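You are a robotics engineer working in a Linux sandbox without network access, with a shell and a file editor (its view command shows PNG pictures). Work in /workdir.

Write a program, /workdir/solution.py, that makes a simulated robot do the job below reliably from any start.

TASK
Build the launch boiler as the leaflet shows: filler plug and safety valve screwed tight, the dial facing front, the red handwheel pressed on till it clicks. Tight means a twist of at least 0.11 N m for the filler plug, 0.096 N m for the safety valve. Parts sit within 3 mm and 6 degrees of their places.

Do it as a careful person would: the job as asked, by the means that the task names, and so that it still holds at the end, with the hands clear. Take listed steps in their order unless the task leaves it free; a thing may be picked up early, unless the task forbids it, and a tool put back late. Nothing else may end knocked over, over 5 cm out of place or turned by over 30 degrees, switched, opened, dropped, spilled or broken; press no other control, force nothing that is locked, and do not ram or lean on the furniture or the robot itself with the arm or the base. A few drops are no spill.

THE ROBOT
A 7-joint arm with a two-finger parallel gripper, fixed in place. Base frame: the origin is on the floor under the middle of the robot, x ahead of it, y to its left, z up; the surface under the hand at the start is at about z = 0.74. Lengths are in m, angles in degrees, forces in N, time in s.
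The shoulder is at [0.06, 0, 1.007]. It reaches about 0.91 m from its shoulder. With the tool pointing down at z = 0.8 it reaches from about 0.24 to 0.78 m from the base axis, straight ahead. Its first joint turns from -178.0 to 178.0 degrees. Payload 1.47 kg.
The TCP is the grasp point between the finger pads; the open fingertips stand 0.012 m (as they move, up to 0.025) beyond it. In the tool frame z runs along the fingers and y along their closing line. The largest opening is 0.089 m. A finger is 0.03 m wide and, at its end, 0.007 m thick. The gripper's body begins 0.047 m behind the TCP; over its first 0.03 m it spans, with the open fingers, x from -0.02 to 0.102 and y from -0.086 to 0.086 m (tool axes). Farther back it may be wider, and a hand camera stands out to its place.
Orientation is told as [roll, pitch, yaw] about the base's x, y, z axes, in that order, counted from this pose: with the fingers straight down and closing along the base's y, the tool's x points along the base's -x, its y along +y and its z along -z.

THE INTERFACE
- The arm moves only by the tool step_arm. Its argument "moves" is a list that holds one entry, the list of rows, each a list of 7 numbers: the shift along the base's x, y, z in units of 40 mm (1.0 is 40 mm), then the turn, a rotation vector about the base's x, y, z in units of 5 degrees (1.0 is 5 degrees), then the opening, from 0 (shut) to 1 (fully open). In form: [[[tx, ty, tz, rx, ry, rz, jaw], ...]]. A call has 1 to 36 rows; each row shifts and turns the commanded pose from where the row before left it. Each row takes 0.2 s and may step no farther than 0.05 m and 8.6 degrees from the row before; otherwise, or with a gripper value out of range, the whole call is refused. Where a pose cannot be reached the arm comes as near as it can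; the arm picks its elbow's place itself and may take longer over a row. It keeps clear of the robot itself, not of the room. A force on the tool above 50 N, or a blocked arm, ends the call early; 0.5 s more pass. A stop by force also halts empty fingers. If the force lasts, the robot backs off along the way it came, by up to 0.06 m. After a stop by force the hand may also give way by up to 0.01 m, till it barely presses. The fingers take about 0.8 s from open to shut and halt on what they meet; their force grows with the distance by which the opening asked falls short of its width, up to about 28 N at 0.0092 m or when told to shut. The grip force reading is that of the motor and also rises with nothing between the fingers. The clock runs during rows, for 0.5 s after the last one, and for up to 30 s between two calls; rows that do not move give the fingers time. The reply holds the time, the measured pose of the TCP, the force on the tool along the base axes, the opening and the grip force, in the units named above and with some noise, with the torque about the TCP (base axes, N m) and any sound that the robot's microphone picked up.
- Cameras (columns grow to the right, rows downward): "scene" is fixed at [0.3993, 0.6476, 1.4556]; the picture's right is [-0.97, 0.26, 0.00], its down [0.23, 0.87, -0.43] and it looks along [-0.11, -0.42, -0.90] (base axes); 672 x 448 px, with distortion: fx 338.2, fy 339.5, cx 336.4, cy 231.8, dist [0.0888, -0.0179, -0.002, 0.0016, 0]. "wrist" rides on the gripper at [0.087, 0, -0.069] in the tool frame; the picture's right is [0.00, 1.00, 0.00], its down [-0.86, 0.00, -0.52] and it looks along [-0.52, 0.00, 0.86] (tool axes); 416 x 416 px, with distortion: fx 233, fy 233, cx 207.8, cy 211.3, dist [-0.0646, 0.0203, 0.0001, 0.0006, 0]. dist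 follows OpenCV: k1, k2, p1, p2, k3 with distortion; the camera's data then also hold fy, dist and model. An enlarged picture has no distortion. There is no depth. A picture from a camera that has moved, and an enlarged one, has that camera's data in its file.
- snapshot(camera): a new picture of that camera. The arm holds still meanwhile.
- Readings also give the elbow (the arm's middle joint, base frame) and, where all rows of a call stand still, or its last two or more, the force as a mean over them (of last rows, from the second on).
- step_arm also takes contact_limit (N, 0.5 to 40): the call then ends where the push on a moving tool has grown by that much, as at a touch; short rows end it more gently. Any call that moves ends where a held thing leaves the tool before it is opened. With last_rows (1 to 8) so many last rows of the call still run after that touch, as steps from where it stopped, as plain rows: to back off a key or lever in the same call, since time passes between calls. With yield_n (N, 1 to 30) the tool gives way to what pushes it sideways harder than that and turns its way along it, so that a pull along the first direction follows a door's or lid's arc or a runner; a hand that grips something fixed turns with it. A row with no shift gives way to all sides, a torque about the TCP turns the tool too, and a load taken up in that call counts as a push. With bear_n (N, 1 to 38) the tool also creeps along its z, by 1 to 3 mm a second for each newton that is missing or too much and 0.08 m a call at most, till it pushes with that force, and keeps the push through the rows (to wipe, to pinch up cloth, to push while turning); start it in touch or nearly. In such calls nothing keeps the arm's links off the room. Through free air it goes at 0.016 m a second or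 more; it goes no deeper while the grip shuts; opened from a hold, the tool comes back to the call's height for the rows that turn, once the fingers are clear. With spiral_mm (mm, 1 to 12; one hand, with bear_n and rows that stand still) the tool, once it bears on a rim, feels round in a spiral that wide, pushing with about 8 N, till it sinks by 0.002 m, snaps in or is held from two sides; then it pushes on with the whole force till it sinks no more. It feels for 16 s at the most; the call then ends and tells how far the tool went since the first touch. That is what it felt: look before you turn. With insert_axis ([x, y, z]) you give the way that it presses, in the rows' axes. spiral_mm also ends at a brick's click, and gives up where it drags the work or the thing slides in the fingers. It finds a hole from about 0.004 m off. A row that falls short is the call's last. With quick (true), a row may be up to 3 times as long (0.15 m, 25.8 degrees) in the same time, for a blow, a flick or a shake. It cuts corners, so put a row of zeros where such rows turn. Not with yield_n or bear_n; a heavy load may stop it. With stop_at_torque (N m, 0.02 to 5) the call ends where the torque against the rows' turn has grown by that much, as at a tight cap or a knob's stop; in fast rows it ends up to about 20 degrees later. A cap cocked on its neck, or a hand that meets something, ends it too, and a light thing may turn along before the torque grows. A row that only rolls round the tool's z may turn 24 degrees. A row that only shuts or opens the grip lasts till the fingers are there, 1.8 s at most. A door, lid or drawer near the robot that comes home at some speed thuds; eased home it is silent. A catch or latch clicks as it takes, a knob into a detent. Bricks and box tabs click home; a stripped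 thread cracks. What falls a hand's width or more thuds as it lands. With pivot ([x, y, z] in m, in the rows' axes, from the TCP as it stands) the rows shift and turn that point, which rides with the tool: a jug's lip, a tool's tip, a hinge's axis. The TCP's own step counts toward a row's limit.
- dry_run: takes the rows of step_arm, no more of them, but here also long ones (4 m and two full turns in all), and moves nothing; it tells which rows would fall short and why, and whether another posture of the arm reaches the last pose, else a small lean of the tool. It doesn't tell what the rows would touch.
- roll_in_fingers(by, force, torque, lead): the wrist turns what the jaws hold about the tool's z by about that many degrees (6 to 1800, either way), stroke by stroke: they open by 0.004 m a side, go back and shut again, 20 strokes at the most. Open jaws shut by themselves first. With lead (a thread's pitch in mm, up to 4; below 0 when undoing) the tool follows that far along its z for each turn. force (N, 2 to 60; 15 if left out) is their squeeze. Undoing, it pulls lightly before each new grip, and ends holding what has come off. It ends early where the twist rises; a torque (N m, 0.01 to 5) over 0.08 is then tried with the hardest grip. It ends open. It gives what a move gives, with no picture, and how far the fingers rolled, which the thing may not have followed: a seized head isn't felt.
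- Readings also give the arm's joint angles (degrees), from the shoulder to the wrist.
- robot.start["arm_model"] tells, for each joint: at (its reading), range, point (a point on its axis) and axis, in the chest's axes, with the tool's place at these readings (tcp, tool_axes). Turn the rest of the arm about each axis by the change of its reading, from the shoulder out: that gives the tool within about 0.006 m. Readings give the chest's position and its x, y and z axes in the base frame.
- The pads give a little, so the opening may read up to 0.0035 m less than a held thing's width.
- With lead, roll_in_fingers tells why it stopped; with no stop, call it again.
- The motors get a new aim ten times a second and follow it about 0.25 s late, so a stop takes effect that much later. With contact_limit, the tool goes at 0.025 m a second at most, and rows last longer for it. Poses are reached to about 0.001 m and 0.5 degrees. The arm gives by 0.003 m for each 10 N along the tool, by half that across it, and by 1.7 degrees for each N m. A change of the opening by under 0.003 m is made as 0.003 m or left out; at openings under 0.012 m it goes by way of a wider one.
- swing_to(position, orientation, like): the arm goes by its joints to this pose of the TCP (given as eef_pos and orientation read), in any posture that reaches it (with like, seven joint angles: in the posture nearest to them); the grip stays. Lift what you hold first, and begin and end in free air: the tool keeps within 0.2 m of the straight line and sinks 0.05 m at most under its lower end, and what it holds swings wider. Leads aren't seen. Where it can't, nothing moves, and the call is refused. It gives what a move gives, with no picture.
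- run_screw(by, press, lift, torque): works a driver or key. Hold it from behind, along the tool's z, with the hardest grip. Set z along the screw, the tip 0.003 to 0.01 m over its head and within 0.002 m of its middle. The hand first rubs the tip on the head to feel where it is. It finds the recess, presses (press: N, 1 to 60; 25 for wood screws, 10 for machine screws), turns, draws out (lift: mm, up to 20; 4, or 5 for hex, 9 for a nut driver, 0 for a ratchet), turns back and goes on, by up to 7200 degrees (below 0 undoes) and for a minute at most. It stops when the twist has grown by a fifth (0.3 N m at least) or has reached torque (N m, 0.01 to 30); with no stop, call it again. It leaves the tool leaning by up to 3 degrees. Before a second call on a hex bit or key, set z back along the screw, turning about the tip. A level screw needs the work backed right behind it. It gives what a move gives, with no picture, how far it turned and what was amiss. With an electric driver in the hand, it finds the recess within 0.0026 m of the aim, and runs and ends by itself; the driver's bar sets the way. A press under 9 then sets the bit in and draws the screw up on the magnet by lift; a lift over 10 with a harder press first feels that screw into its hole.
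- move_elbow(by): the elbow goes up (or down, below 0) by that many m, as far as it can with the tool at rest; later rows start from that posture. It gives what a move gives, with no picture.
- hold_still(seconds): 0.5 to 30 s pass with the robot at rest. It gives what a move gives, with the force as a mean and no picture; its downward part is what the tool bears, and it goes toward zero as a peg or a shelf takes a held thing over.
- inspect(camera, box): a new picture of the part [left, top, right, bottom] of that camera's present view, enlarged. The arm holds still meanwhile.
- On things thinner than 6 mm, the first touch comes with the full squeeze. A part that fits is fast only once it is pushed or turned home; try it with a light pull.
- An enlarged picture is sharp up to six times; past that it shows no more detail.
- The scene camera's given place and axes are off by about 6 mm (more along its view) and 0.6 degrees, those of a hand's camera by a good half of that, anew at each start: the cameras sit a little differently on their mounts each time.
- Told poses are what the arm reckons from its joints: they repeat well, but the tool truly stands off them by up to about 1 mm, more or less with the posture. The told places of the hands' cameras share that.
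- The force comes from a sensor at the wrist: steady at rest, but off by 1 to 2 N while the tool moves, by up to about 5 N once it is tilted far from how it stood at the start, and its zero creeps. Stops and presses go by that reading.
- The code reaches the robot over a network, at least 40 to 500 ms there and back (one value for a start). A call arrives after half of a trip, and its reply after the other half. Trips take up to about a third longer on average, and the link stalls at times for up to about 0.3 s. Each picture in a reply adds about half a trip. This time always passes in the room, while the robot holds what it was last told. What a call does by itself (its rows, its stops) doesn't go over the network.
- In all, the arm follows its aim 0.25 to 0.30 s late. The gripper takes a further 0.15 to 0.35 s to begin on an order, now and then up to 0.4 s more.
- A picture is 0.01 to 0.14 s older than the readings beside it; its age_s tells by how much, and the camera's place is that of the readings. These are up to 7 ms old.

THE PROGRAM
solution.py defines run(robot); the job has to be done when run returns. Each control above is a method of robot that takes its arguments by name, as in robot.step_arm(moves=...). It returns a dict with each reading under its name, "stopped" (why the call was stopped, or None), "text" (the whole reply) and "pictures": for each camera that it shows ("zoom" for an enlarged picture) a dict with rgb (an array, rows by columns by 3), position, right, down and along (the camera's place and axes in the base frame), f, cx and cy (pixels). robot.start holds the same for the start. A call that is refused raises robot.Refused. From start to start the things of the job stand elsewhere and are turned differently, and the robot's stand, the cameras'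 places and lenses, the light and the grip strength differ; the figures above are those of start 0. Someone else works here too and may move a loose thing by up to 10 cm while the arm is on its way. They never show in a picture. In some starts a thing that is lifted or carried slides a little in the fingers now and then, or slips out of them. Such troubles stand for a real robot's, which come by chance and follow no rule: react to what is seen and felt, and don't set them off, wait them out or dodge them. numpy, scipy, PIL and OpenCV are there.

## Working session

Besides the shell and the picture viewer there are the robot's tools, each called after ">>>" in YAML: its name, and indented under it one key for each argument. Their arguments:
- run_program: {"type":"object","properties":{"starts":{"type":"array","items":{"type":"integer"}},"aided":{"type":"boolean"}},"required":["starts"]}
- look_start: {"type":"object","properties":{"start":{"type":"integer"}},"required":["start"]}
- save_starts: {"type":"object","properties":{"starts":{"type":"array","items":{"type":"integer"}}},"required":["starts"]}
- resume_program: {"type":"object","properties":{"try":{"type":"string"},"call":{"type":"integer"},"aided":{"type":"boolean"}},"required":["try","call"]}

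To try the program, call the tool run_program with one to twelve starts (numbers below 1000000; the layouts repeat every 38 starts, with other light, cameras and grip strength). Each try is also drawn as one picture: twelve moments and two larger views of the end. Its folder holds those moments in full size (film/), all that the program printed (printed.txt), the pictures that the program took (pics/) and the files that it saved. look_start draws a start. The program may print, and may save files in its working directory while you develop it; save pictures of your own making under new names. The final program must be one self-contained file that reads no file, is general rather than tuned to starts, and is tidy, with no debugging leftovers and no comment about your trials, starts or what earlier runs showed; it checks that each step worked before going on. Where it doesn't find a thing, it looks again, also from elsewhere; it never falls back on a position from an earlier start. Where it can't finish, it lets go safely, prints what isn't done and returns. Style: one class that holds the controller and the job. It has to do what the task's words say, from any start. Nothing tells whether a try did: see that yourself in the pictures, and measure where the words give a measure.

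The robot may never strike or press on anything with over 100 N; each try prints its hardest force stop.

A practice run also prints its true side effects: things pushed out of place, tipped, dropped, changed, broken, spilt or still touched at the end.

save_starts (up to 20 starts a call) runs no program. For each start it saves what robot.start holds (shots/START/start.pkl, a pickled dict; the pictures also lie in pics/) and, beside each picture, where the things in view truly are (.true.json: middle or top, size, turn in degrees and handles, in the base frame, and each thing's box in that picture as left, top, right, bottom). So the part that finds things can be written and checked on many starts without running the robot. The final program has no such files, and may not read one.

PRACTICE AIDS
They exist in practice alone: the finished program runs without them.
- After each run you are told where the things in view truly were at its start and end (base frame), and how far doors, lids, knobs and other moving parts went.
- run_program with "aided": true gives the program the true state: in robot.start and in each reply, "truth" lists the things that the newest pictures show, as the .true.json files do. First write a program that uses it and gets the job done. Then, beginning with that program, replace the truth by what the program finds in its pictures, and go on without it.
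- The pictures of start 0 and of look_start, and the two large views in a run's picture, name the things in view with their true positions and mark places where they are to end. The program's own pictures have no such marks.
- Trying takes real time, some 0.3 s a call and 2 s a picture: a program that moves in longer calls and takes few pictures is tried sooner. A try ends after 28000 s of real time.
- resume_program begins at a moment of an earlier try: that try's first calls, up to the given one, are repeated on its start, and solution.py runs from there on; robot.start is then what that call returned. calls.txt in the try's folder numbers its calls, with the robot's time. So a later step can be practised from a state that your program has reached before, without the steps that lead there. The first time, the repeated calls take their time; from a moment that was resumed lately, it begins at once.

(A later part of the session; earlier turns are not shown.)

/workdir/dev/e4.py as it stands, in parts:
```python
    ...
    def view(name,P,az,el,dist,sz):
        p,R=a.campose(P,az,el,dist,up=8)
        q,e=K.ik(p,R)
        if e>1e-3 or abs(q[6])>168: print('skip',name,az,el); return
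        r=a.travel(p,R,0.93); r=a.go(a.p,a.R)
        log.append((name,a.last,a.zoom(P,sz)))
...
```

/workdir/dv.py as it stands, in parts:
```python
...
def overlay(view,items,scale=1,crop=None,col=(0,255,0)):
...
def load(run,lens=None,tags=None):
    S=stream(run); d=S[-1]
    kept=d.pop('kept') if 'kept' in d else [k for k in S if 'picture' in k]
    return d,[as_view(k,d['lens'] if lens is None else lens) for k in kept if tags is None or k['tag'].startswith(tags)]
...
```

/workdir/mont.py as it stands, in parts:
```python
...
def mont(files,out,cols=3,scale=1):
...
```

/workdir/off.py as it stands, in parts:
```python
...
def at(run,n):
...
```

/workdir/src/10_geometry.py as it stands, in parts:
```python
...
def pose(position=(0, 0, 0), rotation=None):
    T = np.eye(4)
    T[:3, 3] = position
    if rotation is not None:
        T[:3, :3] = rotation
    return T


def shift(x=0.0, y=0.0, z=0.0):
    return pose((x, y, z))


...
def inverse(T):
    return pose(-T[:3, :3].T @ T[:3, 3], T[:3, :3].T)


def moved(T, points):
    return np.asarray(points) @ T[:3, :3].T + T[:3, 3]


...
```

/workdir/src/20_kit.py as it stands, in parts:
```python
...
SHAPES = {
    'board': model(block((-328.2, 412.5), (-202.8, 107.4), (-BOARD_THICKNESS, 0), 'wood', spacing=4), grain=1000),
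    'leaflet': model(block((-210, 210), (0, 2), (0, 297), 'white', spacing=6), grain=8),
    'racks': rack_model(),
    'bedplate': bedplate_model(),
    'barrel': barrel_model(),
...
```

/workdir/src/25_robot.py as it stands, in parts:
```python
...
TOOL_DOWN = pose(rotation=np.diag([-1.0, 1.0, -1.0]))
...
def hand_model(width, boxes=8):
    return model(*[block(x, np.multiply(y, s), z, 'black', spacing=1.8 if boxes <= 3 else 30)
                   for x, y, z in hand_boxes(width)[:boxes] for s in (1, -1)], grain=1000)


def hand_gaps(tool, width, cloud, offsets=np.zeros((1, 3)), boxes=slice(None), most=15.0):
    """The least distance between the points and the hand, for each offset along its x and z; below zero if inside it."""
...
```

```bash
cd /workdir && cut -c1-330 runs/019_start81/log.txt | sed -n '/== done shield 2/,$p' | head -60
```

```text
[404 711s p88] == done shield 2 cpu 57
[411 730s p91] located barrel (31.2 -146.1 33.5 | 0.3 -21.4 -0.1) s0.63 i0.81 o0.01 moved 0.4
[411 730s p91] plan barrel final cost 1.3 pitch 0 w54 open 67/67 tip [13.8  0.  -6. ] lean 0 0
[414 738s p92] hover (31.6 -145.5 33.7 | 0.2 -40.6 -0.1) s0.63 last 0.67
[422 751s p92] grip w54.1 of 54.0 27.9 [-0.1 -0.8  1.4] [0.3 0.4]
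[426 757s p93] in hand s0.71 (-0.1 -0.2 -0.6 | -0.1 0.1 0.3)
[427 757s p94] assembly [-0.1 -0.1  0. ] yaw -0.02 bedplate [ 0. -0.  0.] s0.84 n38
[446 785s p94] lower 0.2,0.3,34.0:0.0,0.0,0.0 0.2,0.1,31.0:0.0,-0.3,0.2 -0.1,-0.4,27.8:0.0,-0.2,-0.1 -0.9,-0.1,24.4:0.2,-0.2,0.4 0.5,-0.0,22.6:0.0,-0.2,0.2 -0.3,0.6,20.5:0.1,-0.2,0.0 -0.2,0.7,18.6:0.1,-0.2,0.3 -0.3,0.8,17.0:0.1,-0.2,0.2 -0.5,1.0,14.3:0.0,-0.3,0.2 -0.1,0.9,12.8:-0.1,-0.3,0.1 0.0,1.1,11.3:-0.1,-0.1,0.1 -0.2,0.8,8.
[446 785s p94] seated (-0.2 -0.3 0.6 | -0.1 -0.0 0.1) [-0.2 -0.4  4.2]
[455 804s p95] assembly [-0.4  0.1 -0.1] yaw 0.01 bedplate [-0. -0. -0.] s0.68 n282
[456 804s p96] sits barrel (0.4 -0.1 0.3 | -0.6 0.0 0.3) s0.69 n666
[456 804s p96] == done barrel cpu 61
[462 821s p99] located plug (230.2 -47.9 11.1 | 90.4 -104.9 -15.6) s0.91 i0.90 o0.03 moved 3.5
[462 821s p99] plan plug final cost 8.3 pitch 68 w22 open 35/35 tip [0.8 0.  7. ] lean 27 67
[466 840s p100] hover (230.1 -47.8 11.3 | 90.6 -104.9 -16.0) s0.94 last 1.00
[471 848s p100] grip w22.1 of 22.0 28.2 [ 1.1 -0.8  0. ] [ 0.3 -0.1]
[475 859s p101] in hand s0.94 (-0.1 0.3 0.2 | 0.0 0.0 0.0)
[476 859s p102] assembly [ 0.3 -0.7 -0.7] yaw 0.01 bedplate [-0. -0.  0.] s0.57 n7 barrel [ 1.4  0.  -0. ] s0.66 n168
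[503 893s p102] lower -0.4,-0.5,15.8:0.0,0.0,0.0 -0.7,-0.1,13.2:-0.7,0.1,2.9 -0.5,-0.1,13.1:-0.7,0.0,3.3 -0.4,0.0,12.6:-0.9,-0.4,4.5 -0.4,0.0,12.6:-0.9,-0.4,4.5 -0.6,-0.1,12.6:-0.7,0.0,4.9 -0.8,-0.2,12.3:-2.3,-1.2,5.3 -1.2,-0.5,12.3:-1.4,0.0,5.1 -1.6,-0.8,12.5:0.3,0.6,4.7 -1.7,0.2,12.6:1.0,2.3,4.8 -1.6,0.0,11.7:-2.1,-1.2,5.8 -1.
[503 893s p102] STUCK (-2.4 -1.9 10.5 | 0.4 -1.3 -0.0) [-1.3  0.4  6.9]
[507 898s p103] in hand s0.99 (0.0 0.1 0.1 | 0.0 0.0 0.0)
[508 898s p104] assembly [-0.2 -0.3 -0.2] yaw 0.01 bedplate [-0. -0. -0.] s0.56 n16 barrel [ 0.2 -0.  -0. ] s0.68 n156
[536 933s p104] lower -0.2,0.3,15.8:0.0,0.0,0.0 -0.1,0.3,13.5:-0.6,0.4,2.9 0.0,0.5,12.9:-0.9,0.0,4.5 0.0,0.5,12.9:-0.9,0.0,4.4 0.0,0.5,12.9:-0.9,0.0,4.4 -0.5,-0.2,12.3:-2.1,-1.4,5.1 -0.5,-0.2,12.3:-2.1,-1.3,5.2 -1.0,-0.6,12.6:-1.0,-0.3,5.5 -1.3,-0.3,12.6:1.3,2.2,4.3 -1.6,-0.5,11.8:-1.6,-1.0,5.1 -1.7,-0.4,11.9:-1.2,-0.8,4.9 -1.7,
[536 933s p104] STUCK (-2.1 -2.4 10.9 | 0.2 -0.9 -0.2) [-0.3  0.9  6.1]
[541 939s p105] in hand s0.99 (-0.0 -0.1 0.0 | 0.0 0.0 0.0)
[542 939s p106] assembly [ 0.3  0.1 -0.1] yaw -0.00 bedplate [-0. -0.  0.] s0.67 n6 barrel [ 0.2  0.  -0. ] s0.71 n162
[567 970s p106] lower 0.0,0.4,15.8:0.0,0.0,0.0 -0.6,0.0,13.1:-0.3,0.4,1.9 -0.5,0.2,12.5:-0.7,-0.1,3.9 -0.5,0.1,12.5:-0.8,-0.1,3.8 -0.6,0.0,12.5:-0.4,0.8,4.3 -1.0,-0.3,11.8:-1.8,-0.9,4.6 -0.9,-0.3,11.5:-1.6,-0.9,5.3 -0.9,-0.3,11.5:-1.6,-0.9,5.2 -1.3,0.1,11.6:1.1,2.0,4.8 -1.6,-0.2,11.6:-1.1,-0.6,5.7 -1.8,-0.3,11.8:-0.8,-0.2,5.3 -1
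[583 1005s p106] lower -1.5,0.7,6.0:-3.0,-0.9,9.0 -1.5,0.4,6.3:-0.7,0.5,6.9 -1.6,0.3,6.5:0.0,1.4,5.4 -2.0,0.3,6.7:-0.7,1.1,5.5 -1.5,0.6,7.3:1.1,2.5,5.0 -1.9,0.8,6.5:-2.2,-1.1,6.6 -2.2,0.7,6.9:0.8,1.4,4.0 -2.1,0.8,6.6:-1.1,-0.3,5.5 -2.2,0.9,6.5:0.7,1.1,4.8 -2.0,1.1,6.5:-0.6,0.3,4.5 -2.2,1.4,6.7:0.1,1.7,4.3 -1.9,1.8,7.4:-1.4,-0.5,
[583 1005s p106] STUCK (-3.6 -0.6 6.1 | 0.1 -2.0 -3.0) [-0.9  0.6  6.1]
[587 1010s p107] in hand s0.96 (0.0 -0.0 0.0 | -0.0 0.0 -0.0)
[588 1010s p108] assembly [ 0.4 -0.6 -0.3] yaw 0.02 bedplate [-0. -0.  0.] s0.62 n16 barrel [ 1.5  0.  -0. ] s0.69 n150
[614 1042s p108] lower -0.3,0.1,15.5:0.0,0.0,0.0 0.5,-0.4,13.1:-0.3,-0.3,1.6 0.8,-0.1,12.3:-0.5,-0.4,3.9 0.8,-0.1,12.3:-0.6,-0.1,3.4 1.0,-0.0,12.1:-0.8,-0.6,4.6 0.5,-0.4,12.1:-1.2,-1.1,5.2 -0.7,-0.4,11.7:1.1,2.2,4.6 -0.3,-0.1,11.7:-0.4,1.1,4.7 -0.1,0.2,11.6:-0.2,0.2,4.9 -0.8,-0.2,11.2:-1.3,-1.3,4.8 -0.8,-0.1,11.2:-1.3,-1.2,4.8 -
[633 1081s p108] lower -2.3,1.6,7.7:-1.8,5.0,8.4 -2.3,1.5,7.7:-0.8,6.3,5.4 -2.2,1.4,7.7:-1.8,3.6,6.9 -2.1,1.3,7.7:-2.6,1.6,6.4 -1.9,1.3,7.7:0.3,3.0,3.9 -2.2,1.7,7.2:-2.4,0.2,6.2 -2.1,1.3,7.7:-0.2,2.5,4.5 -2.5,1.6,7.6:-1.0,0.1,4.3 -2.6,1.4,7.4:0.0,1.5,4.3 -2.5,1.5,6.8:-1.8,0.9,6.1 -2.5,1.6,6.8:-1.2,0.4,5.1 -2.5,1.6,6.8:-1.2,0.4,5
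[633 1081s p108] STUCK (-4.6 -0.4 6.5 | 0.3 -2.0 -2.0) [-0.8 -0.5  6. ]
the plug did not go in
[637 1093s p108] travel: None 6.9 [  36.   20.   -2.  126.  -51.   19. -132.] [  39.   19.   -5.  126.  -50.   19. -132.]
[641 1101s p109] in hand s0.97 (-0.1 0.0 0.1 | 0.0 -0.0 -0.0)
[656 1120s p109] lower -0.3,0.9,18.3:0.0,0.0,0.0 -0.2,-0.6,15.3:0.0,0.2,-0.1 0.4,0.2,12.7:0.0,0.2,0.0 -0.2,-0.9,11.5:0.0,0.2,0.1 -0.5,0.6,10.3:0.0,0.0,0.0 0.6,0.4,9.5:-0.1,0.1,0.2 0.2,-0.6,8.2:0.0,0.1,0.2 -0.3,0.9,6.7:-0.1,0.4,0.0 -0.3,0.8,5.1:-0.1,0.2,0.1 -0.1,0.6,4.1:0.2,0.2,-0.2 -0.4,0.7,2.7:0.0,0.2,0.1 -0.2,0.8,1.2:0.1,0.2,0
[667 1156s p112] located plug (228.9 -47.6 11.3 | 90.5 -105.3 166.8) s0.92 i0.90 o0.04 moved 0.5
[667 1156s p112] plan plug final cost 8.6 pitch 68 w22 open 35/35 tip [0.8 0.  7. ] lean 27 67
[670 1175s p113] hover (228.7 -47.4 11.3 | 90.7 -105.2 167.5) s0.94 last 1.00
[674 1181s p113] grip w22.1 of 22.0 27.6 [ 1.4 -1.3  1. ] [-0.3 -0.3]
[678 1192s p114] in hand s0.96 (-0.1 0.1 0.4 | -0.0 0.0 -0.0)
[679 1192s p115] assembly [-0.3  0.2 -0.1] yaw 0.01 bedplate [-0. -0.  0.] s0.62 n16 barrel [-0.8  0.  -0. ] s0.70 n146
[705 1224s p115] lower -0.1,-0.2,15.4:0.0,0.0,0.0 0.1,-0.1,12.8:-0.2,0.0,1.7 -0.1,0.1,11.7:-0.4,-0.2,2.9 0.3,0.1,11.1:-0.7,-0.8,4.4 0.3,0.1,11.1:-0.7,-0.7,4.4 -0.0,-0.2,11.2:0.3,0.3,4.7 -0.4,-0.6,10.8:-1.3,-0.6,3.2 -0.4,-0.4,10.2:-1.1,-0.4,4.4 -0.5,-0.3,9.9:-0.4,-0.6,4.5 -0.6,-0.2,10.0:-0.2,-0.5,4.8 -0.6,-0.2,9.9:-0.3,-0.7,4.7 -
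[705 1224s p115] STUCK (-3.4 -1.1 8.4 | -0.2 -1.1 0.2) [-0.4  0.9  3.3]
[709 1229s p116] in hand s0.91 (-0.0 0.2 0.2 | 0.0 0.0 0.0)
[710 1229s p117] assembly [ 0.  -0.2 -0.1] yaw -0.00 bedplate [-0.  0.  0.] s0.62 n16 barrel [ 0.5 -0.  -0. ] s0.73 n145
[742 1269s p117] lower -0.2,0.5,15.5:0.0,0.0,0.0 0.2,0.2,12.9:0.2,0.2,2.3 -0.3,-0.4,12.2:0.5,1.3,3.3 0.2,-0.3,11.9:0.1,0.4,3.8 0.3,-0.3,11.2:-0.3,-0.2,5.1 0.3,-0.3,11.2:-0.2,-0.1,5.1 0.3,-0.3,11.2:-0.3,-0.1,5.1 -0.1,0.5,10.8:-0.4,0.1,3.6 -0.1,0.5,10.8:-0.9,0.0,4.0 0.1,0.6,10.3:-1.1,-0.5,5.0 0.1,0.6,10.3:-1.0,-0.6,5.0 -0.4,0.3,10
[742 1269s p117] STUCK (-2.2 0.2 9.0 | -0.1 -1.1 -0.4) [-0.8 -0.4  6.9]
[746 1274s p118] in hand s0.94 (-0.0 -0.1 0.1 | 0.0 0.0 0.0)
[747 1274s p119] assembly [-0.1  0.1 -0.1] yaw 0.00 bedplate [-0. -0.  0.] s0.62 n16 barrel [-0.3  0.  -0. ] s0.75 n135
[775 1309s p119] lower -0.4,-0.4,15.9:0.0,0.0,0.0 -0.4,-0.7,13.5:-0.2,-0.2,0.1 1.3,0.4,11.3:-0.6,-0.7,3.5 1.3,0.4,11.3:-0.5,-0.7,3.5 1.5,0.1,10.7:-0.7,-0.3,5.2 1.2,0.0,11.0:0.0,-0.2,4.4 1.2,0.0,11.0:0.0,-0.2,4.4 1.4,0.5,10.6:-2.2,-1.4,5.5 0.8,0.2,11.0:-0.4,-0.7,4.4 0.7,0.0,10.7:-0.1,-0.2,5.0 0.8,0.1,10.7:-0.1,-0.2,5.0 0.8,0.1,10
[789 1332s p119] lower 1.9,-4.6,8.9:4.1,0.7,7.3 1.0,-4.4,8.9:3.7,1.3,5.7 0.8,-4.2,8.9:1.4,-0.7,6.4 0.6,-4.1,8.8:0.8,0.1,4.8 0.2,-4.6,9.0:1.2,0.2,5.8 -0.1,-4.2,8.7:0.8,-0.1,4.6 -0.1,-4.2,8.7:0.5,-0.1,4.6 -0.1,-4.3,8.7:0.6,-0.2,4.6 -0.1,-4.2,8.6:0.7,-0.1,4.7 0.2,-3.9,8.7:-1.0,-1.2,6.7 0.2,-3.9,8.7:0.3,-0.2,4.6 0.6,-4.2,8.6:-0.5,-0
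[789 1332s p119] STUCK (3.1 -2.8 8.5 | 0.4 0.1 -0.2) [-0.1 -0.8  5.9]
[793 1338s p119] travel: None 5.8 [  16.   45.   28.   90.   51.   70. -124.] [  33.   42.    4.   88.   65.   80. -129.]
[797 1345s p120] in hand s0.98 (0.1 0.3 0.0 | -0.0 0.0 0.0)
[798 1345s p121] assembly [0.8 1.4 0.2] yaw -0.02 bedplate [-0.  0.  0.] s0.12 n16 barrel [-0.6  0.1  0. ] s0.32 n150
the boiler was not made out
[800 1354s p122] in hand s0.97 (-0.1 -0.1 0.0 | 0.0 -0.0 -0.0)
```

```bash
cd /workdir && cut -c1-260 runs/019_start93/log.txt | grep -v lower | sed -n '/== done shield 2/,$p' | head -90
```

```text
[407 761s p86] == done shield 2 cpu 60
[413 778s p89] located barrel (31.1 -146.0 33.8 | 0.3 -63.0 -0.0) s0.73 i0.75 o0.01 moved 0.5
[413 778s p89] plan barrel final cost 1.2 pitch 0 w54 open 67/67 tip [13.8  0.  -6. ] lean 0 0
[416 788s p90] hover (31.2 -145.6 33.9 | 0.2 -64.8 -0.1) s0.72 last 0.71
[423 800s p90] grip w54.1 of 54.0 28.2 [-1.4 -0.2 -0.9] [ 0.1 -0.5]
[427 807s p91] in hand s0.69 (-0.1 0.0 -0.1 | 0.1 0.0 0.2)
[428 807s p92] assembly [ 0. -0. -0.] yaw 0.00 bedplate [0. 0. 0.] s0.00 n0
[448 837s p92] seated (-0.1 0.7 0.6 | 0.2 -0.1 0.2) [ 0.1 -0.7  3.8]
[456 855s p93] assembly [-0.2 -0.1 -0.2] yaw 0.00 bedplate [-0. -0. -0.] s0.65 n360
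[457 855s p94] sits barrel (0.2 -0.0 -0.0 | -0.6 0.0 0.0) s0.69 n620
[457 855s p94] == done barrel cpu 65
[463 872s p97] located plug (262.5 -12.7 10.7 | 89.0 15.2 103.5) s0.92 i0.94 o0.10 moved 1.7
[463 872s p97] plan plug via cost 3.0 pitch 90 w22 open 35/35 tip [-6.  0.  1.] lean 1 0
[466 887s p98] hover (262.6 -12.7 11.2 | 89.1 15.2 103.6) s0.92 last 0.93
[472 896s p98] grip w21.8 of 22.0 28.4 [-0.5  0.3 -1. ] [-0.3  0.2]
[476 907s p99] in hand s0.93 (-0.2 0.1 -0.4 | -0.0 0.0 0.0)
[499 950s p102] located plug (174.7 -130.6 11.1 | 90.5 -118.9 -31.6) s0.92 i0.85 o0.03 moved 1.2
[499 950s p102] plan plug final cost 5.8 pitch 82 w22 open 35/35 tip [-6.4 -0.  24.3] lean 8 83
[502 964s p103] hover (175.0 -131.0 11.2 | 90.1 -119.0 -29.5) s0.92 last 0.94
[509 975s p103] grip w21.8 of 22.0 28.2 [-0.1  0.2 -0.7] [ 0.5 -0.2]
[513 985s p104] in hand s1.00 (-0.1 0.5 0.3 | 0.1 -0.0 0.0)
[514 985s p105] assembly [ 0.4 -0.2  0.3] yaw 0.00 bedplate [0. 0. 0.] s0.00 n0 barrel [1. 0. 0.] s0.86 n76
the boiler was not made out
[516 994s p106] in hand s0.91 (-0.0 -0.1 0.2 | 0.0 -0.0 -0.1)
[540 1038s p109] located plug (174.4 -130.9 11.1 | 90.5 -119.2 -104.3) s0.94 i0.85 o0.04 moved 1.3
[540 1038s p109] plan plug final cost 6.2 pitch 82 w22 open 35/35 tip [-6.4 -0.  24.3] lean 8 83
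[543 1052s p110] hover (174.7 -131.0 10.9 | 90.0 -119.2 -25.8) s0.92 last 0.93
[549 1061s p110] grip w21.8 of 22.0 28.0 [-0.1 -0.1 -0.4] [0.2 0.4]
[553 1072s p111] in hand s0.94 (-0.1 0.5 0.3 | 0.0 -0.0 0.0)
[554 1072s p112] assembly [ 0.6 -0.   0.1] yaw 0.00 bedplate [0. 0. 0.] s0.00 n0 barrel [0.9 0.  0. ] s0.87 n75
the boiler was not made out
[556 1081s p113] in hand s0.74 (0.0 -0.2 2.8 | 0.0 -0.0 -0.1)
[582 1127s p116] located plug (176.0 -127.9 11.2 | 90.5 -119.5 -116.3) s0.91 i0.86 o0.03 moved 5.8
[582 1127s p116] plan plug final cost 6.5 pitch 82 w22 open 35/35 tip [-6.4 -0.  24.3] lean 8 83
[585 1141s p117] hover (176.6 -128.2 11.0 | 90.1 -119.6 -96.4) s0.93 last 0.92
[593 1154s p117] grip w21.8 of 22.0 27.9 [ 0.4  0.  -0.8] [0.7 0.5]
[598 1166s p118] in hand s0.95 (-0.1 0.3 0.2 | -0.0 -0.0 -0.0)
[599 1166s p119] assembly [ 0.4 -0.1  0.2] yaw 0.00 bedplate [0. 0. 0.] s0.00 n0 barrel [0.7 0.  0. ] s0.88 n74
the boiler was not made out
[601 1174s p120] in hand s0.93 (-0.0 0.0 0.2 | 0.0 -0.0 0.1)
[625 1218s p123] located plug (175.6 -127.1 11.0 | 90.5 -120.0 -32.8) s0.92 i0.86 o0.03 moved 1.0
[625 1218s p123] plan plug final cost 6.9 pitch 75 w22 open 35/35 tip [-4.7 -0.  20.1] lean 15 75
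[628 1233s p124] hover (175.9 -127.4 11.0 | 90.1 -120.0 -30.4) s0.92 last 0.92
[636 1245s p124] grip w21.8 of 22.0 27.9 [ 0.4  0.2 -0.7] [-0.1  0.2]
[640 1256s p125] in hand s0.97 (-0.0 0.5 0.3 | 0.1 -0.0 0.0)
[641 1256s p126] assembly [ 0.5 -0.2  0.4] yaw 0.00 bedplate [0. 0. 0.] s0.00 n0 barrel [1.1 0.  0. ] s0.90 n78
the boiler was not made out
[644 1266s p127] in hand s0.90 (-0.1 -0.1 0.2 | 0.0 -0.0 -0.0)
[667 1310s p130] located plug (174.7 -127.2 11.0 | 90.5 -120.4 -141.0) s0.93 i0.85 o0.03 moved 1.3
[667 1310s p130] plan plug final cost 7.0 pitch 82 w22 open 35/35 tip [-6.4 -0.  24.3] lean 8 83
[670 1324s p131] hover (174.9 -127.5 10.9 | 90.0 -120.5 135.8) s0.92 last 0.93
[677 1335s p131] grip w21.8 of 22.0 28.4 [ 0.1 -0.1 -0.7] [ 0.  -0.2]
[682 1347s p132] in hand s0.85 (-0.0 0.1 0.1 | -0.0 0.0 0.0)
[683 1347s p133] assembly [ 0.5 -0.1  0.3] yaw 0.00 bedplate [0. 0. 0.] s0.00 n0 barrel [0.9 0.  0. ] s0.85 n74
the boiler was not made out
[687 1358s p134] in hand s0.72 (0.3 0.2 3.7 | -0.0 -0.0 0.1)
[712 1403s p137] located plug (176.7 -123.0 11.2 | 90.5 -120.7 -33.3) s0.93 i0.86 o0.03 moved 5.9
[712 1403s p137] plan plug via cost 9.2 pitch 45 w22 open 35/35 tip [5.5 0.  8. ] lean 47 33
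[715 1424s p138] hover (176.4 -123.7 11.4 | 90.1 -120.8 -31.3) s0.93 last 0.95
[720 1433s p138] grip w22.1 of 22.0 28.0 [-0.1 -0.2  1.3] [0.4 0.4]
[723 1438s p138] stopped: stopped in row 5: the held thing left the tool; the commanded pose is now the measured one [-0.6 -0.1  1.6]
the plug slipped out of the fingers
[726 1445s p139] assembly [0.2 0.  0.6] yaw -0.01 bedplate [-0. -0. -0.] s0.65 n368 barrel [0.3 0.  0. ] s0.70 n609
[727 1445s p140] sits burner (0.0 -0.8 3.6 | -6.3 0.3 -0.2) s0.92 n25
[728 1445s p141] sits wick 1 (0.0 0.0 0.0 | 0.0 0.0 0.0) s0.00 n0
[729 1445s p142] sits wick 2 (0.0 0.0 0.0 | 0.0 0.0 0.0) s0.00 n0
[730 1445s p143] sits saddle 1 (-0.3 0.0 1.1 | -0.4 0.2 -0.1) s0.79 n112
[731 1445s p144] sits saddle 2 (0.1 0.2 4.6 | -0.6 0.0 0.0) s0.92 n92
[732 1445s p145] sits shield 1 (0.0 0.0 0.0 | 0.0 0.0 0.0) s0.00 n0
[733 1445s p146] sits shield 2 (0.2 0.2 -0.2 | -0.0 0.4 -0.1) s0.78 n384
[734 1445s p147] sits barrel (-0.1 -0.0 -0.1 | -0.4 -0.0 -0.0) s0.70 n609
[738 1463s p148] assembly [ 0.1  0.1 -0.3] yaw 0.02 bedplate [ 0.  0. -0.] s0.75 n284 barrel [-0.3 -0.1  0. ] s0.74 n560
[739 1463s p149] sits burner (-0.0 0.4 1.1 | 9.7 0.1 -0.3) s0.97 n54
[740 1463s p150] sits wick 1 (0.0 0.0 0.0 | 0.0 0.0 0.0) s0.00 n0
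[741 1463s p151] sits wick 2 (0.0 0.0 0.0 | 0.0 0.0 0.0) s0.00 n0
[742 1463s p152] sits saddle 2 (-0.1 0.1 3.4 | 0.2 0.1 -0.3) s0.87 n101
[743 1463s p153] sits shield 1 (0.0 0.0 0.0 | 0.0 0.0 0.0) s0.00 n0
[746 1468s p154] assembly [-0.   0.1 -0.5] yaw -0.02 bedplate [ 0. -0. -0.] s0.69 n356 barrel [0.2 0.1 0. ] s0.66 n574
[747 1468s p155] sits burner (-0.1 0.1 0.4 | -0.3 -0.1 -0.1) s0.72 n42
[748 1468s p156] sits wick 1 (0.0 0.0 0.0 | 0.0 0.0 0.0) s0.00 n0
[749 1468s p157] sits wick 2 (0.0 0.0 0.0 | 0.0 0.0 0.0) s0.00 n0
[750 1468s p158] sits saddle 2 (-0.0 -0.0 4.1 | 0.9 -0.5 0.1) s0.90 n84
[751 1468s p159] sits shield 1 (0.0 0.0 0.0 | 0.0 0.0 0.0) s0.00 n0
the saddle 2 seems to be out of its place
[758 1494s p162] located saddle 2 (-60.3 0.4 13.9 | 3.1 -162.0 0.3) s0.80 i0.17 o0.09 moved 2.2
[758 1494s p162] plan saddle 2 final cost 5.7 pitch -45 w72 open 85/85 tip [-10.4  -0.   22.5] lean 48 45
[761 1507s p163] hover (-60.2 0.4 14.0 | 3.1 -163.1 0.3) s0.67 last 0.32
the saddle 2 is no longer there
[777 1533s p166] found plug (-6.0 -132.5 10.1 | 87.8 88.4 1.0) s0.45 i0.23 o0.07
[824 1578s p178] found saddle (-95.0 -250.3 -5.6 | 32.4 56.8 90.1) s0.63 i0.58 o0.29
```

```bash
cd /workdir && cat mont.py; python - <<'E'
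from off import *
b=at('019_start81',102)
ims=[]
for n in (101,102,115,121):
    v=b.view(n); k=b.S[n]
    items=[(SHAPES[m.rstrip(' 12')],T) for m,T in k['things'].items() if m in('barrel','bedplate')]+[(SHAPES['plug'],k['tool']@k['held'][1])]
    im=overlay(v,items); ims.append(cv2.resize(im,None,fx=480/im.shape[0],fy=480/im.shape[0]))
    B=k['things']['board']; t=inverse(B)@k['tool']; print(n,t[:3,3].round(1),t[:3,2].round(2),t[:3,0].round(2))
cv2.imwrite('v/a.png',np.hstack(ims))
E
ls runs/019_start81 runs/019_start81/film; grep -n . runs/019_start81/calls.txt | sed -n '476,484p'
```

```text
import sys,glob,cv2,numpy as np
def mont(files,out,cols=3,scale=1):
    ims=[cv2.imread(f) if isinstance(f,str) else f for f in files]
    h=max(i.shape[0] for i in ims);w=max(i.shape[1] for i in ims)
    M=np.zeros((h*((len(ims)+cols-1)//cols),w*cols,3),np.uint8)
    for k,i in enumerate(ims):
        i=i.copy()
        if isinstance(files[k],str): cv2.putText(i,files[k].split('/')[-1][:3],(2,14),0,0.5,(255,0,255),1)
        M[k//cols*h:k//cols*h+i.shape[0],k%cols*w:k%cols*w+i.shape[1]]=i
    if scale!=1: M=cv2.resize(M,None,fx=scale,fy=scale,interpolation=cv2.INTER_AREA if scale<1 else cv2.INTER_CUBIC)
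    cv2.imwrite(out,M)
if __name__=='__main__':
    d=glob.glob('runs/%s*'%sys.argv[1])[0]
    ids=[]
    for t in sys.argv[2].split(','):
        ids+=list(range(int(t.split('-')[0]),int(t.split('-')[-1])+1))
    f=[x for i in ids for x in sorted(glob.glob('%s/pics/%03d_*.png'%(d,i)))]
    mont(f,'v/a.png',int(sys.argv[3]) if len(sys.argv)>3 else 3,float(sys.argv[4]) if len(sys.argv)>4 else 1)
101 [-20.3   3.8 142.1] [-0.92  0.   -0.39] [-0.39  0.    0.92]
102 [-20.1   3.8 142.3] [-0.92  0.   -0.39] [-0.39  0.    0.92]
115 [-14.3  -0.5 139.5] [-0.92 -0.   -0.39] [-0.39 -0.    0.92]
121 [-15.3  -1.5 139.9] [-0.92  0.01 -0.38] [-0.38  0.    0.92]
runs/019_start81:
calls.txt
film
film.png
log.pkl
log.txt
pics
printed.txt
solution.py

runs/019_start81/film:
00_0s.png
01_64s.png
02_144s.png
03_238s.png
04_384s.png
05_536s.png
06_836s.png
07_1095s.png
08_1353s.png
09_1670s.png
10_1956s.png
11_2336s.png
476:476 859.0 s inspect
477:477 860.7 s step_arm
478:478 861.9 s step_arm
479:479 863.3 s step_arm
480:480 864.5 s step_arm
481:481 865.7 s step_arm
482:482 866.9 s step_arm
483:483 868.1 s step_arm
484:484 869.3 s step_arm
```

View /workdir/v/a.png

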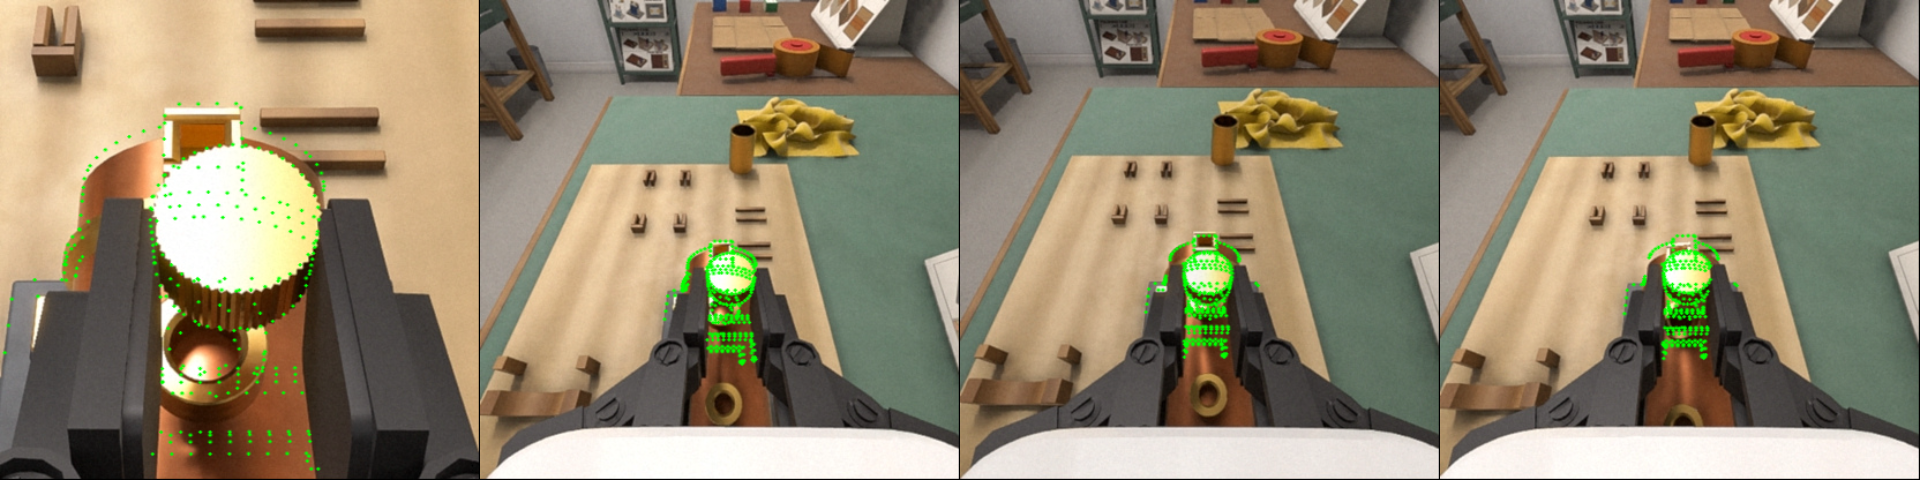

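View /workdir/runs/019_start81/film.png

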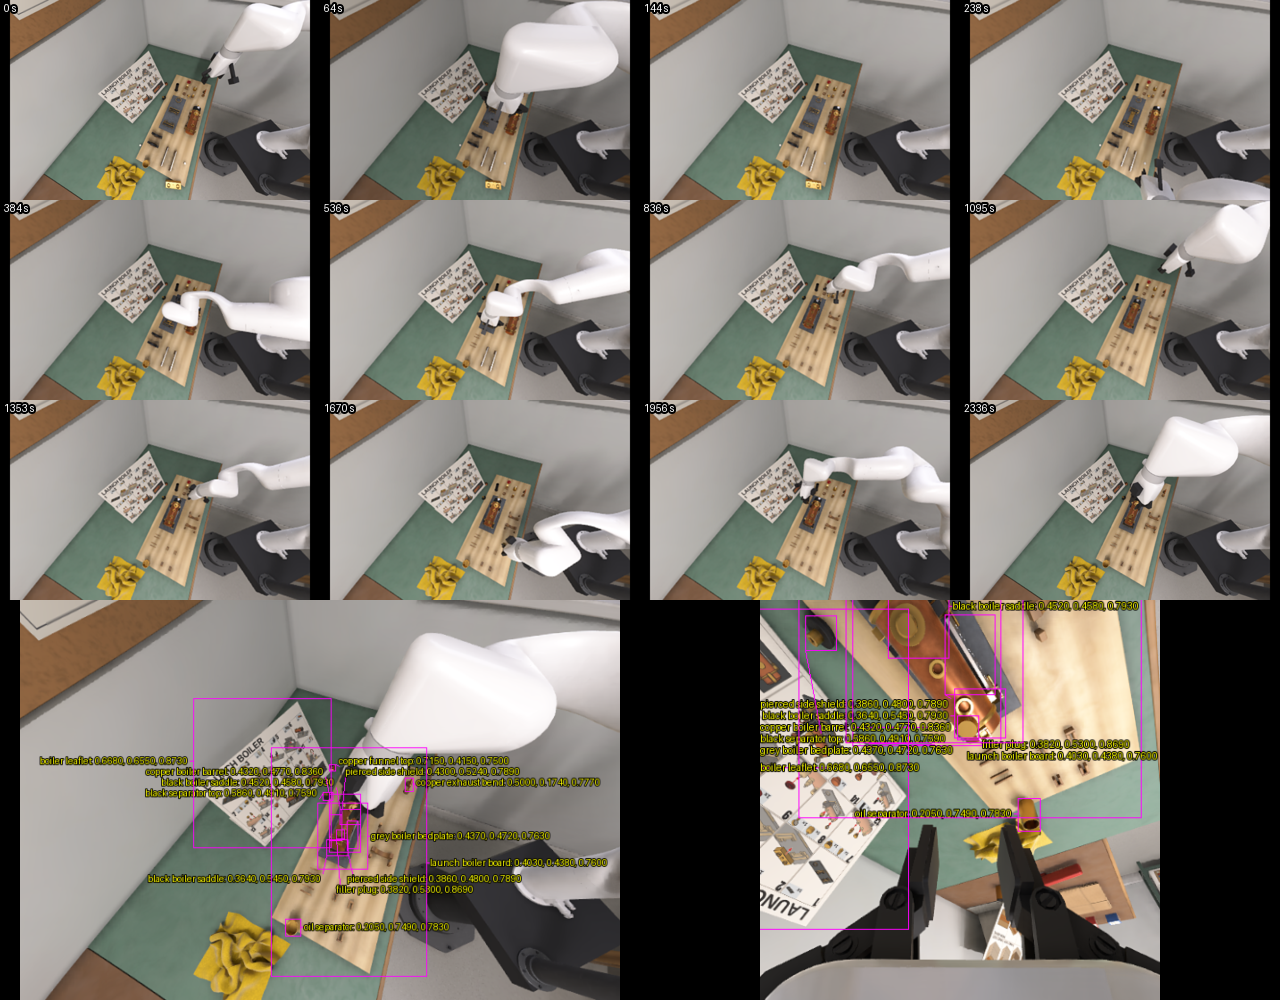

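```bash
cd /workdir && python - <<'E'
from off import *
b=at('019_start81',102)
k=b.S[102]; tool=shift(z=-3)@k['tool']; B=k['things']['barrel']
cloud=moved(B,SHAPES['barrel'].cloud)
for i in range(11): print(i,hand_gaps(tool,22.1,cloud,boxes=slice(i,i+1),most=60))
p=moved(inverse(tool),cloud)
for z0 in range(-160,40,10):
    m=(p[:,2]>z0)&(p[:,2]<=z0+10)
    if m.any(): j=p[m,0].argmax(); print(z0,p[m][j].round(1),SHAPES['barrel'].cloud[m][j].round(1))
print(moved(inverse(B)@tool@k['held'][1],(0,0,0)))
E
grep -n "lower" runs/019_start81/log.txt | sed -n '9,10p' | cut -c1-1500
```

```text
0 [4.13]
1 [2.78]
2 [11.55]
3 [15.37]
4 [17.22]
5 [18.41]
6 [18.45]
7 [16.11]
8 [43.03]
9 [60]
10 [60]
-120 [ -96.1    1.  -110. ] [118.5   4.3  17.3]
-110 [ -62.8   -1.7 -100.5] [96.9  1.8 44.4]
-100 [-58.8   1.1 -91. ] [86.5  4.6 44.4]
-90 [-57.1  -3.5 -86.9] [82.1  0.  44.4]
-80 [-66.7  -2.7 -71.1] [71.2  0.9 29.5]
-70 [-48.2  -3.7 -60.2] [54.   0.  42.3]
-60 [-44.2   0.9 -50.4] [43.4  4.6 42.3]
-50 [-42.5  -3.7 -46.3] [39.   0.  42.3]
-40 [-50.5  -3.8 -33.7] [30.5  0.  30. ]
-30 [-49.1  -2.1 -21.5] [18.7  1.7 26.7]
-20 [-34.1 -10.1 -10. ] [ 2.3 -6.2 36. ]
-10 [-31.4  -3.   -3.4] [-4.9  0.9 36. ]
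0 [-36.7  -2.3   8.2] [-13.5   1.7  26.7]
10 [-32.   -2.3  19.3] [-25.6   1.7  26.7]
20 [-17.6   1.5  29.5] [-40.5   5.6  36. ]
30 [-13.3   0.2  39.8] [-51.7   4.3  36. ]
[-44.03   4.39  47.11]
115:[503 893s p102] lower -0.4,-0.5,15.8:0.0,0.0,0.0 -0.7,-0.1,13.2:-0.7,0.1,2.9 -0.5,-0.1,13.1:-0.7,0.0,3.3 -0.4,0.0,12.6:-0.9,-0.4,4.5 -0.4,0.0,12.6:-0.9,-0.4,4.5 -0.6,-0.1,12.6:-0.7,0.0,4.9 -0.8,-0.2,12.3:-2.3,-1.2,5.3 -1.2,-0.5,12.3:-1.4,0.0,5.1 -1.6,-0.8,12.5:0.3,0.6,4.7 -1.7,0.2,12.6:1.0,2.3,4.8 -1.6,0.0,11.7:-2.1,-1.2,5.8 -1.8,-0.1,12.1:-1.6,-0.9,4.9 -2.7,-0.6,12.2:0.1,0.5,4.1 -2.5,-0.3,11.7:-1.3,-0.4,5.5 -2.4,-0.3,11.7:-1.1,-0.2,5.6 -3.3,-0.4,12.3:-0.4,0.5,4.4 -3.4,-0.4,12.3:-0.8,0.4,4.7 -3.1,-0.0,11.8:-0.2,-0.6,5.3 -3.1,-0.0,11.8:-0.3,-0.5,5.5 -3.1,-0.0,11.8:-0.2,-0.6,5.4 -3.2,-0.4,12.9:-0.5,0.1,6.3 -4.3,-0.1,11.5:0.0,-0.1,0.0 -3.2,0.1,10.2:-2.2,0.0,3.5 -3.5,-0.1,10.0:-1.1,0.4,3.9 -3.1,0.2,9.7:-1.5,-0.3,4.3 -3.0,0.3,10.5:-1.3,0.4,6.9
119:[536 933s p104] lower -0.2,0.3,15.8:0.0,0.0,0.0 -0.1,0.3,13.5:-0.6,0.4,2.9 0.0,0.5,12.9:-0.9,0.0,4.5 0.0,0.5,12.9:-0.9,0.0,4.4 0.0,0.5,12.9:-0.9,0.0,4.4 -0.5,-0.2,12.3:-2.1,-1.4,5.1 -0.5,-0.2,12.3:-2.1,-1.3,5.2 -1.0,-0.6,12.6:-1.0,-0.3,5.5 -1.3,-0.3,12.6:1.3,2.2,4.3 -1.6,-0.5,11.8:-1.6,-1.0,5.1 -1.7,-0.4,11.9:-1.2,-0.8,4.9 -1.7,-0.4,11.9:-1.1,-0.7,5.0 -1.8,-0.7,12.2:-0.2,1.1,4.3 -1.8,-0.5,12.3:-0.6,0.2,5.5 -1.9,-0.4,12.1:-0.4,0.3,5.2 -2.1,-0.4,13.3:-0.2,0.9,5.7 -2.9,-0.3,11.0:0.1,0.3,1.8 -3.0,-0.1,10.6:-0.4,0.3,3.0 -2.8,0.2,10.1:-0.7,-0.2,4.4 -2.8,0.3,10.1:-0.7,-0.2,4.4 -2.7,0.4,9.7:-0.9,-0.4,5.4 -3.2,-0.1,10.1:-0.3,0.9,4.4 -3.0,0.1,9.7:-0.5,0.0,5.2 -3.0,0.1,9.7:-0.4,0.1,5.2 -3.0,0.1,9.7:-0.4,0.0,5.0 -3.2,-0.2,10.9:-0.3,0.9,6.1
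```

```bash
cd /workdir && python - <<'E'
import cv2
from mont import mont
f='runs/019_start81/film/'
ims=[cv2.imread(f+n) for n in ('06_836s.png','07_1095s.png','08_1353s.png')]
print(ims[0].shape)
h,w=ims[0].shape[:2]
mont([cv2.resize(i[int(h*.1):int(h*.7),int(w*.4):int(w*.9)],None,fx=2.2,fy=2.2,interpolation=cv2.INTER_CUBIC) for i in ims],'v/a.png',3)
E
```

```text
(400, 640, 3)
```

View /workdir/v/a.png

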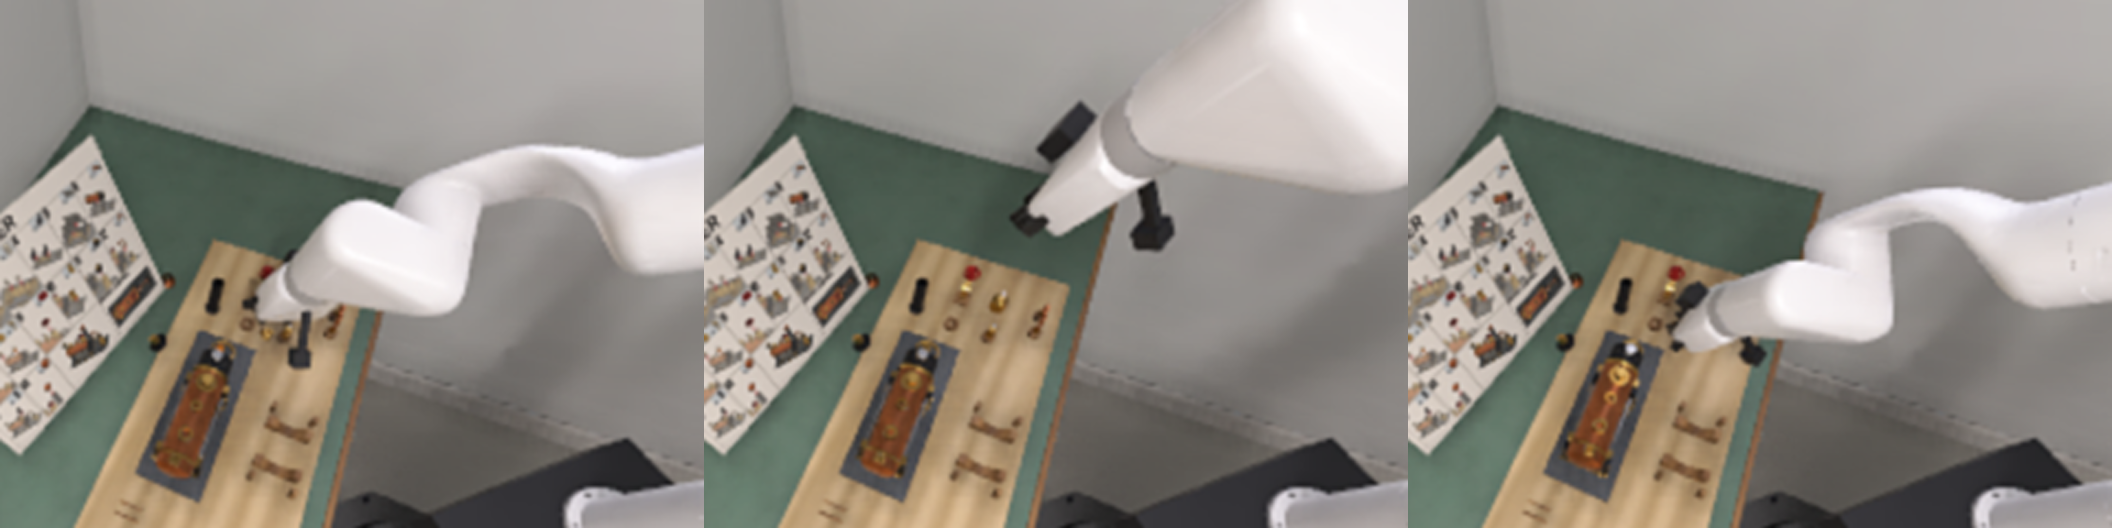

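```bash
cd /workdir; python - <<'E'
from off import *
ims=[]
for s in (0,1,2,3):
    st=pickle.load(open('shots/%d/start.pkl'%s,'rb'))
    p=st['pictures']['scene']
    tool=pose(np.array(st['eef_pos'])*1000,Rotation.from_euler('xyz',st['orientation'],degrees=True).as_matrix())@TOOL_DOWN
    K=np.array([[p['f'],0,p['cx']],[0,p['fy'],p['cy']],[0,0,1]]); R=np.array([p[k] for k in('right','down','along')]); c=np.array(p['position'])*1000
    pr=lambda P: cv2.projectPoints((np.atleast_2d(P)-c)@R.T,np.zeros(3),np.zeros(3),K,np.array(p['dist']))[0][:,0]
    im=cv2.resize(p['rgb'][...,::-1],None,fx=2,fy=2,interpolation=cv2.INTER_CUBIC)
    for f in hand_model(88.9,11).faces: cv2.polylines(im,[np.int32(pr(moved(tool,f))*2)],True,(0,255,0),1)
    ims.append(im); print(st['eef_pos'],st['orientation'])
mont(ims,'v/a.png',2,0.7)
E
```

```text
[0.0672, 0.4165, 1.0789] [-0.1, 0.0, 0.0]
[0.3477, 0.1142, 1.0572] [0.0, 0.0, 0.0]
[0.2912, 0.2431, 1.0168] [0.0, 0.0, 0.0]
[0.2792, 0.3165, 1.0422] [0.0, 0.0, -0.2]
```

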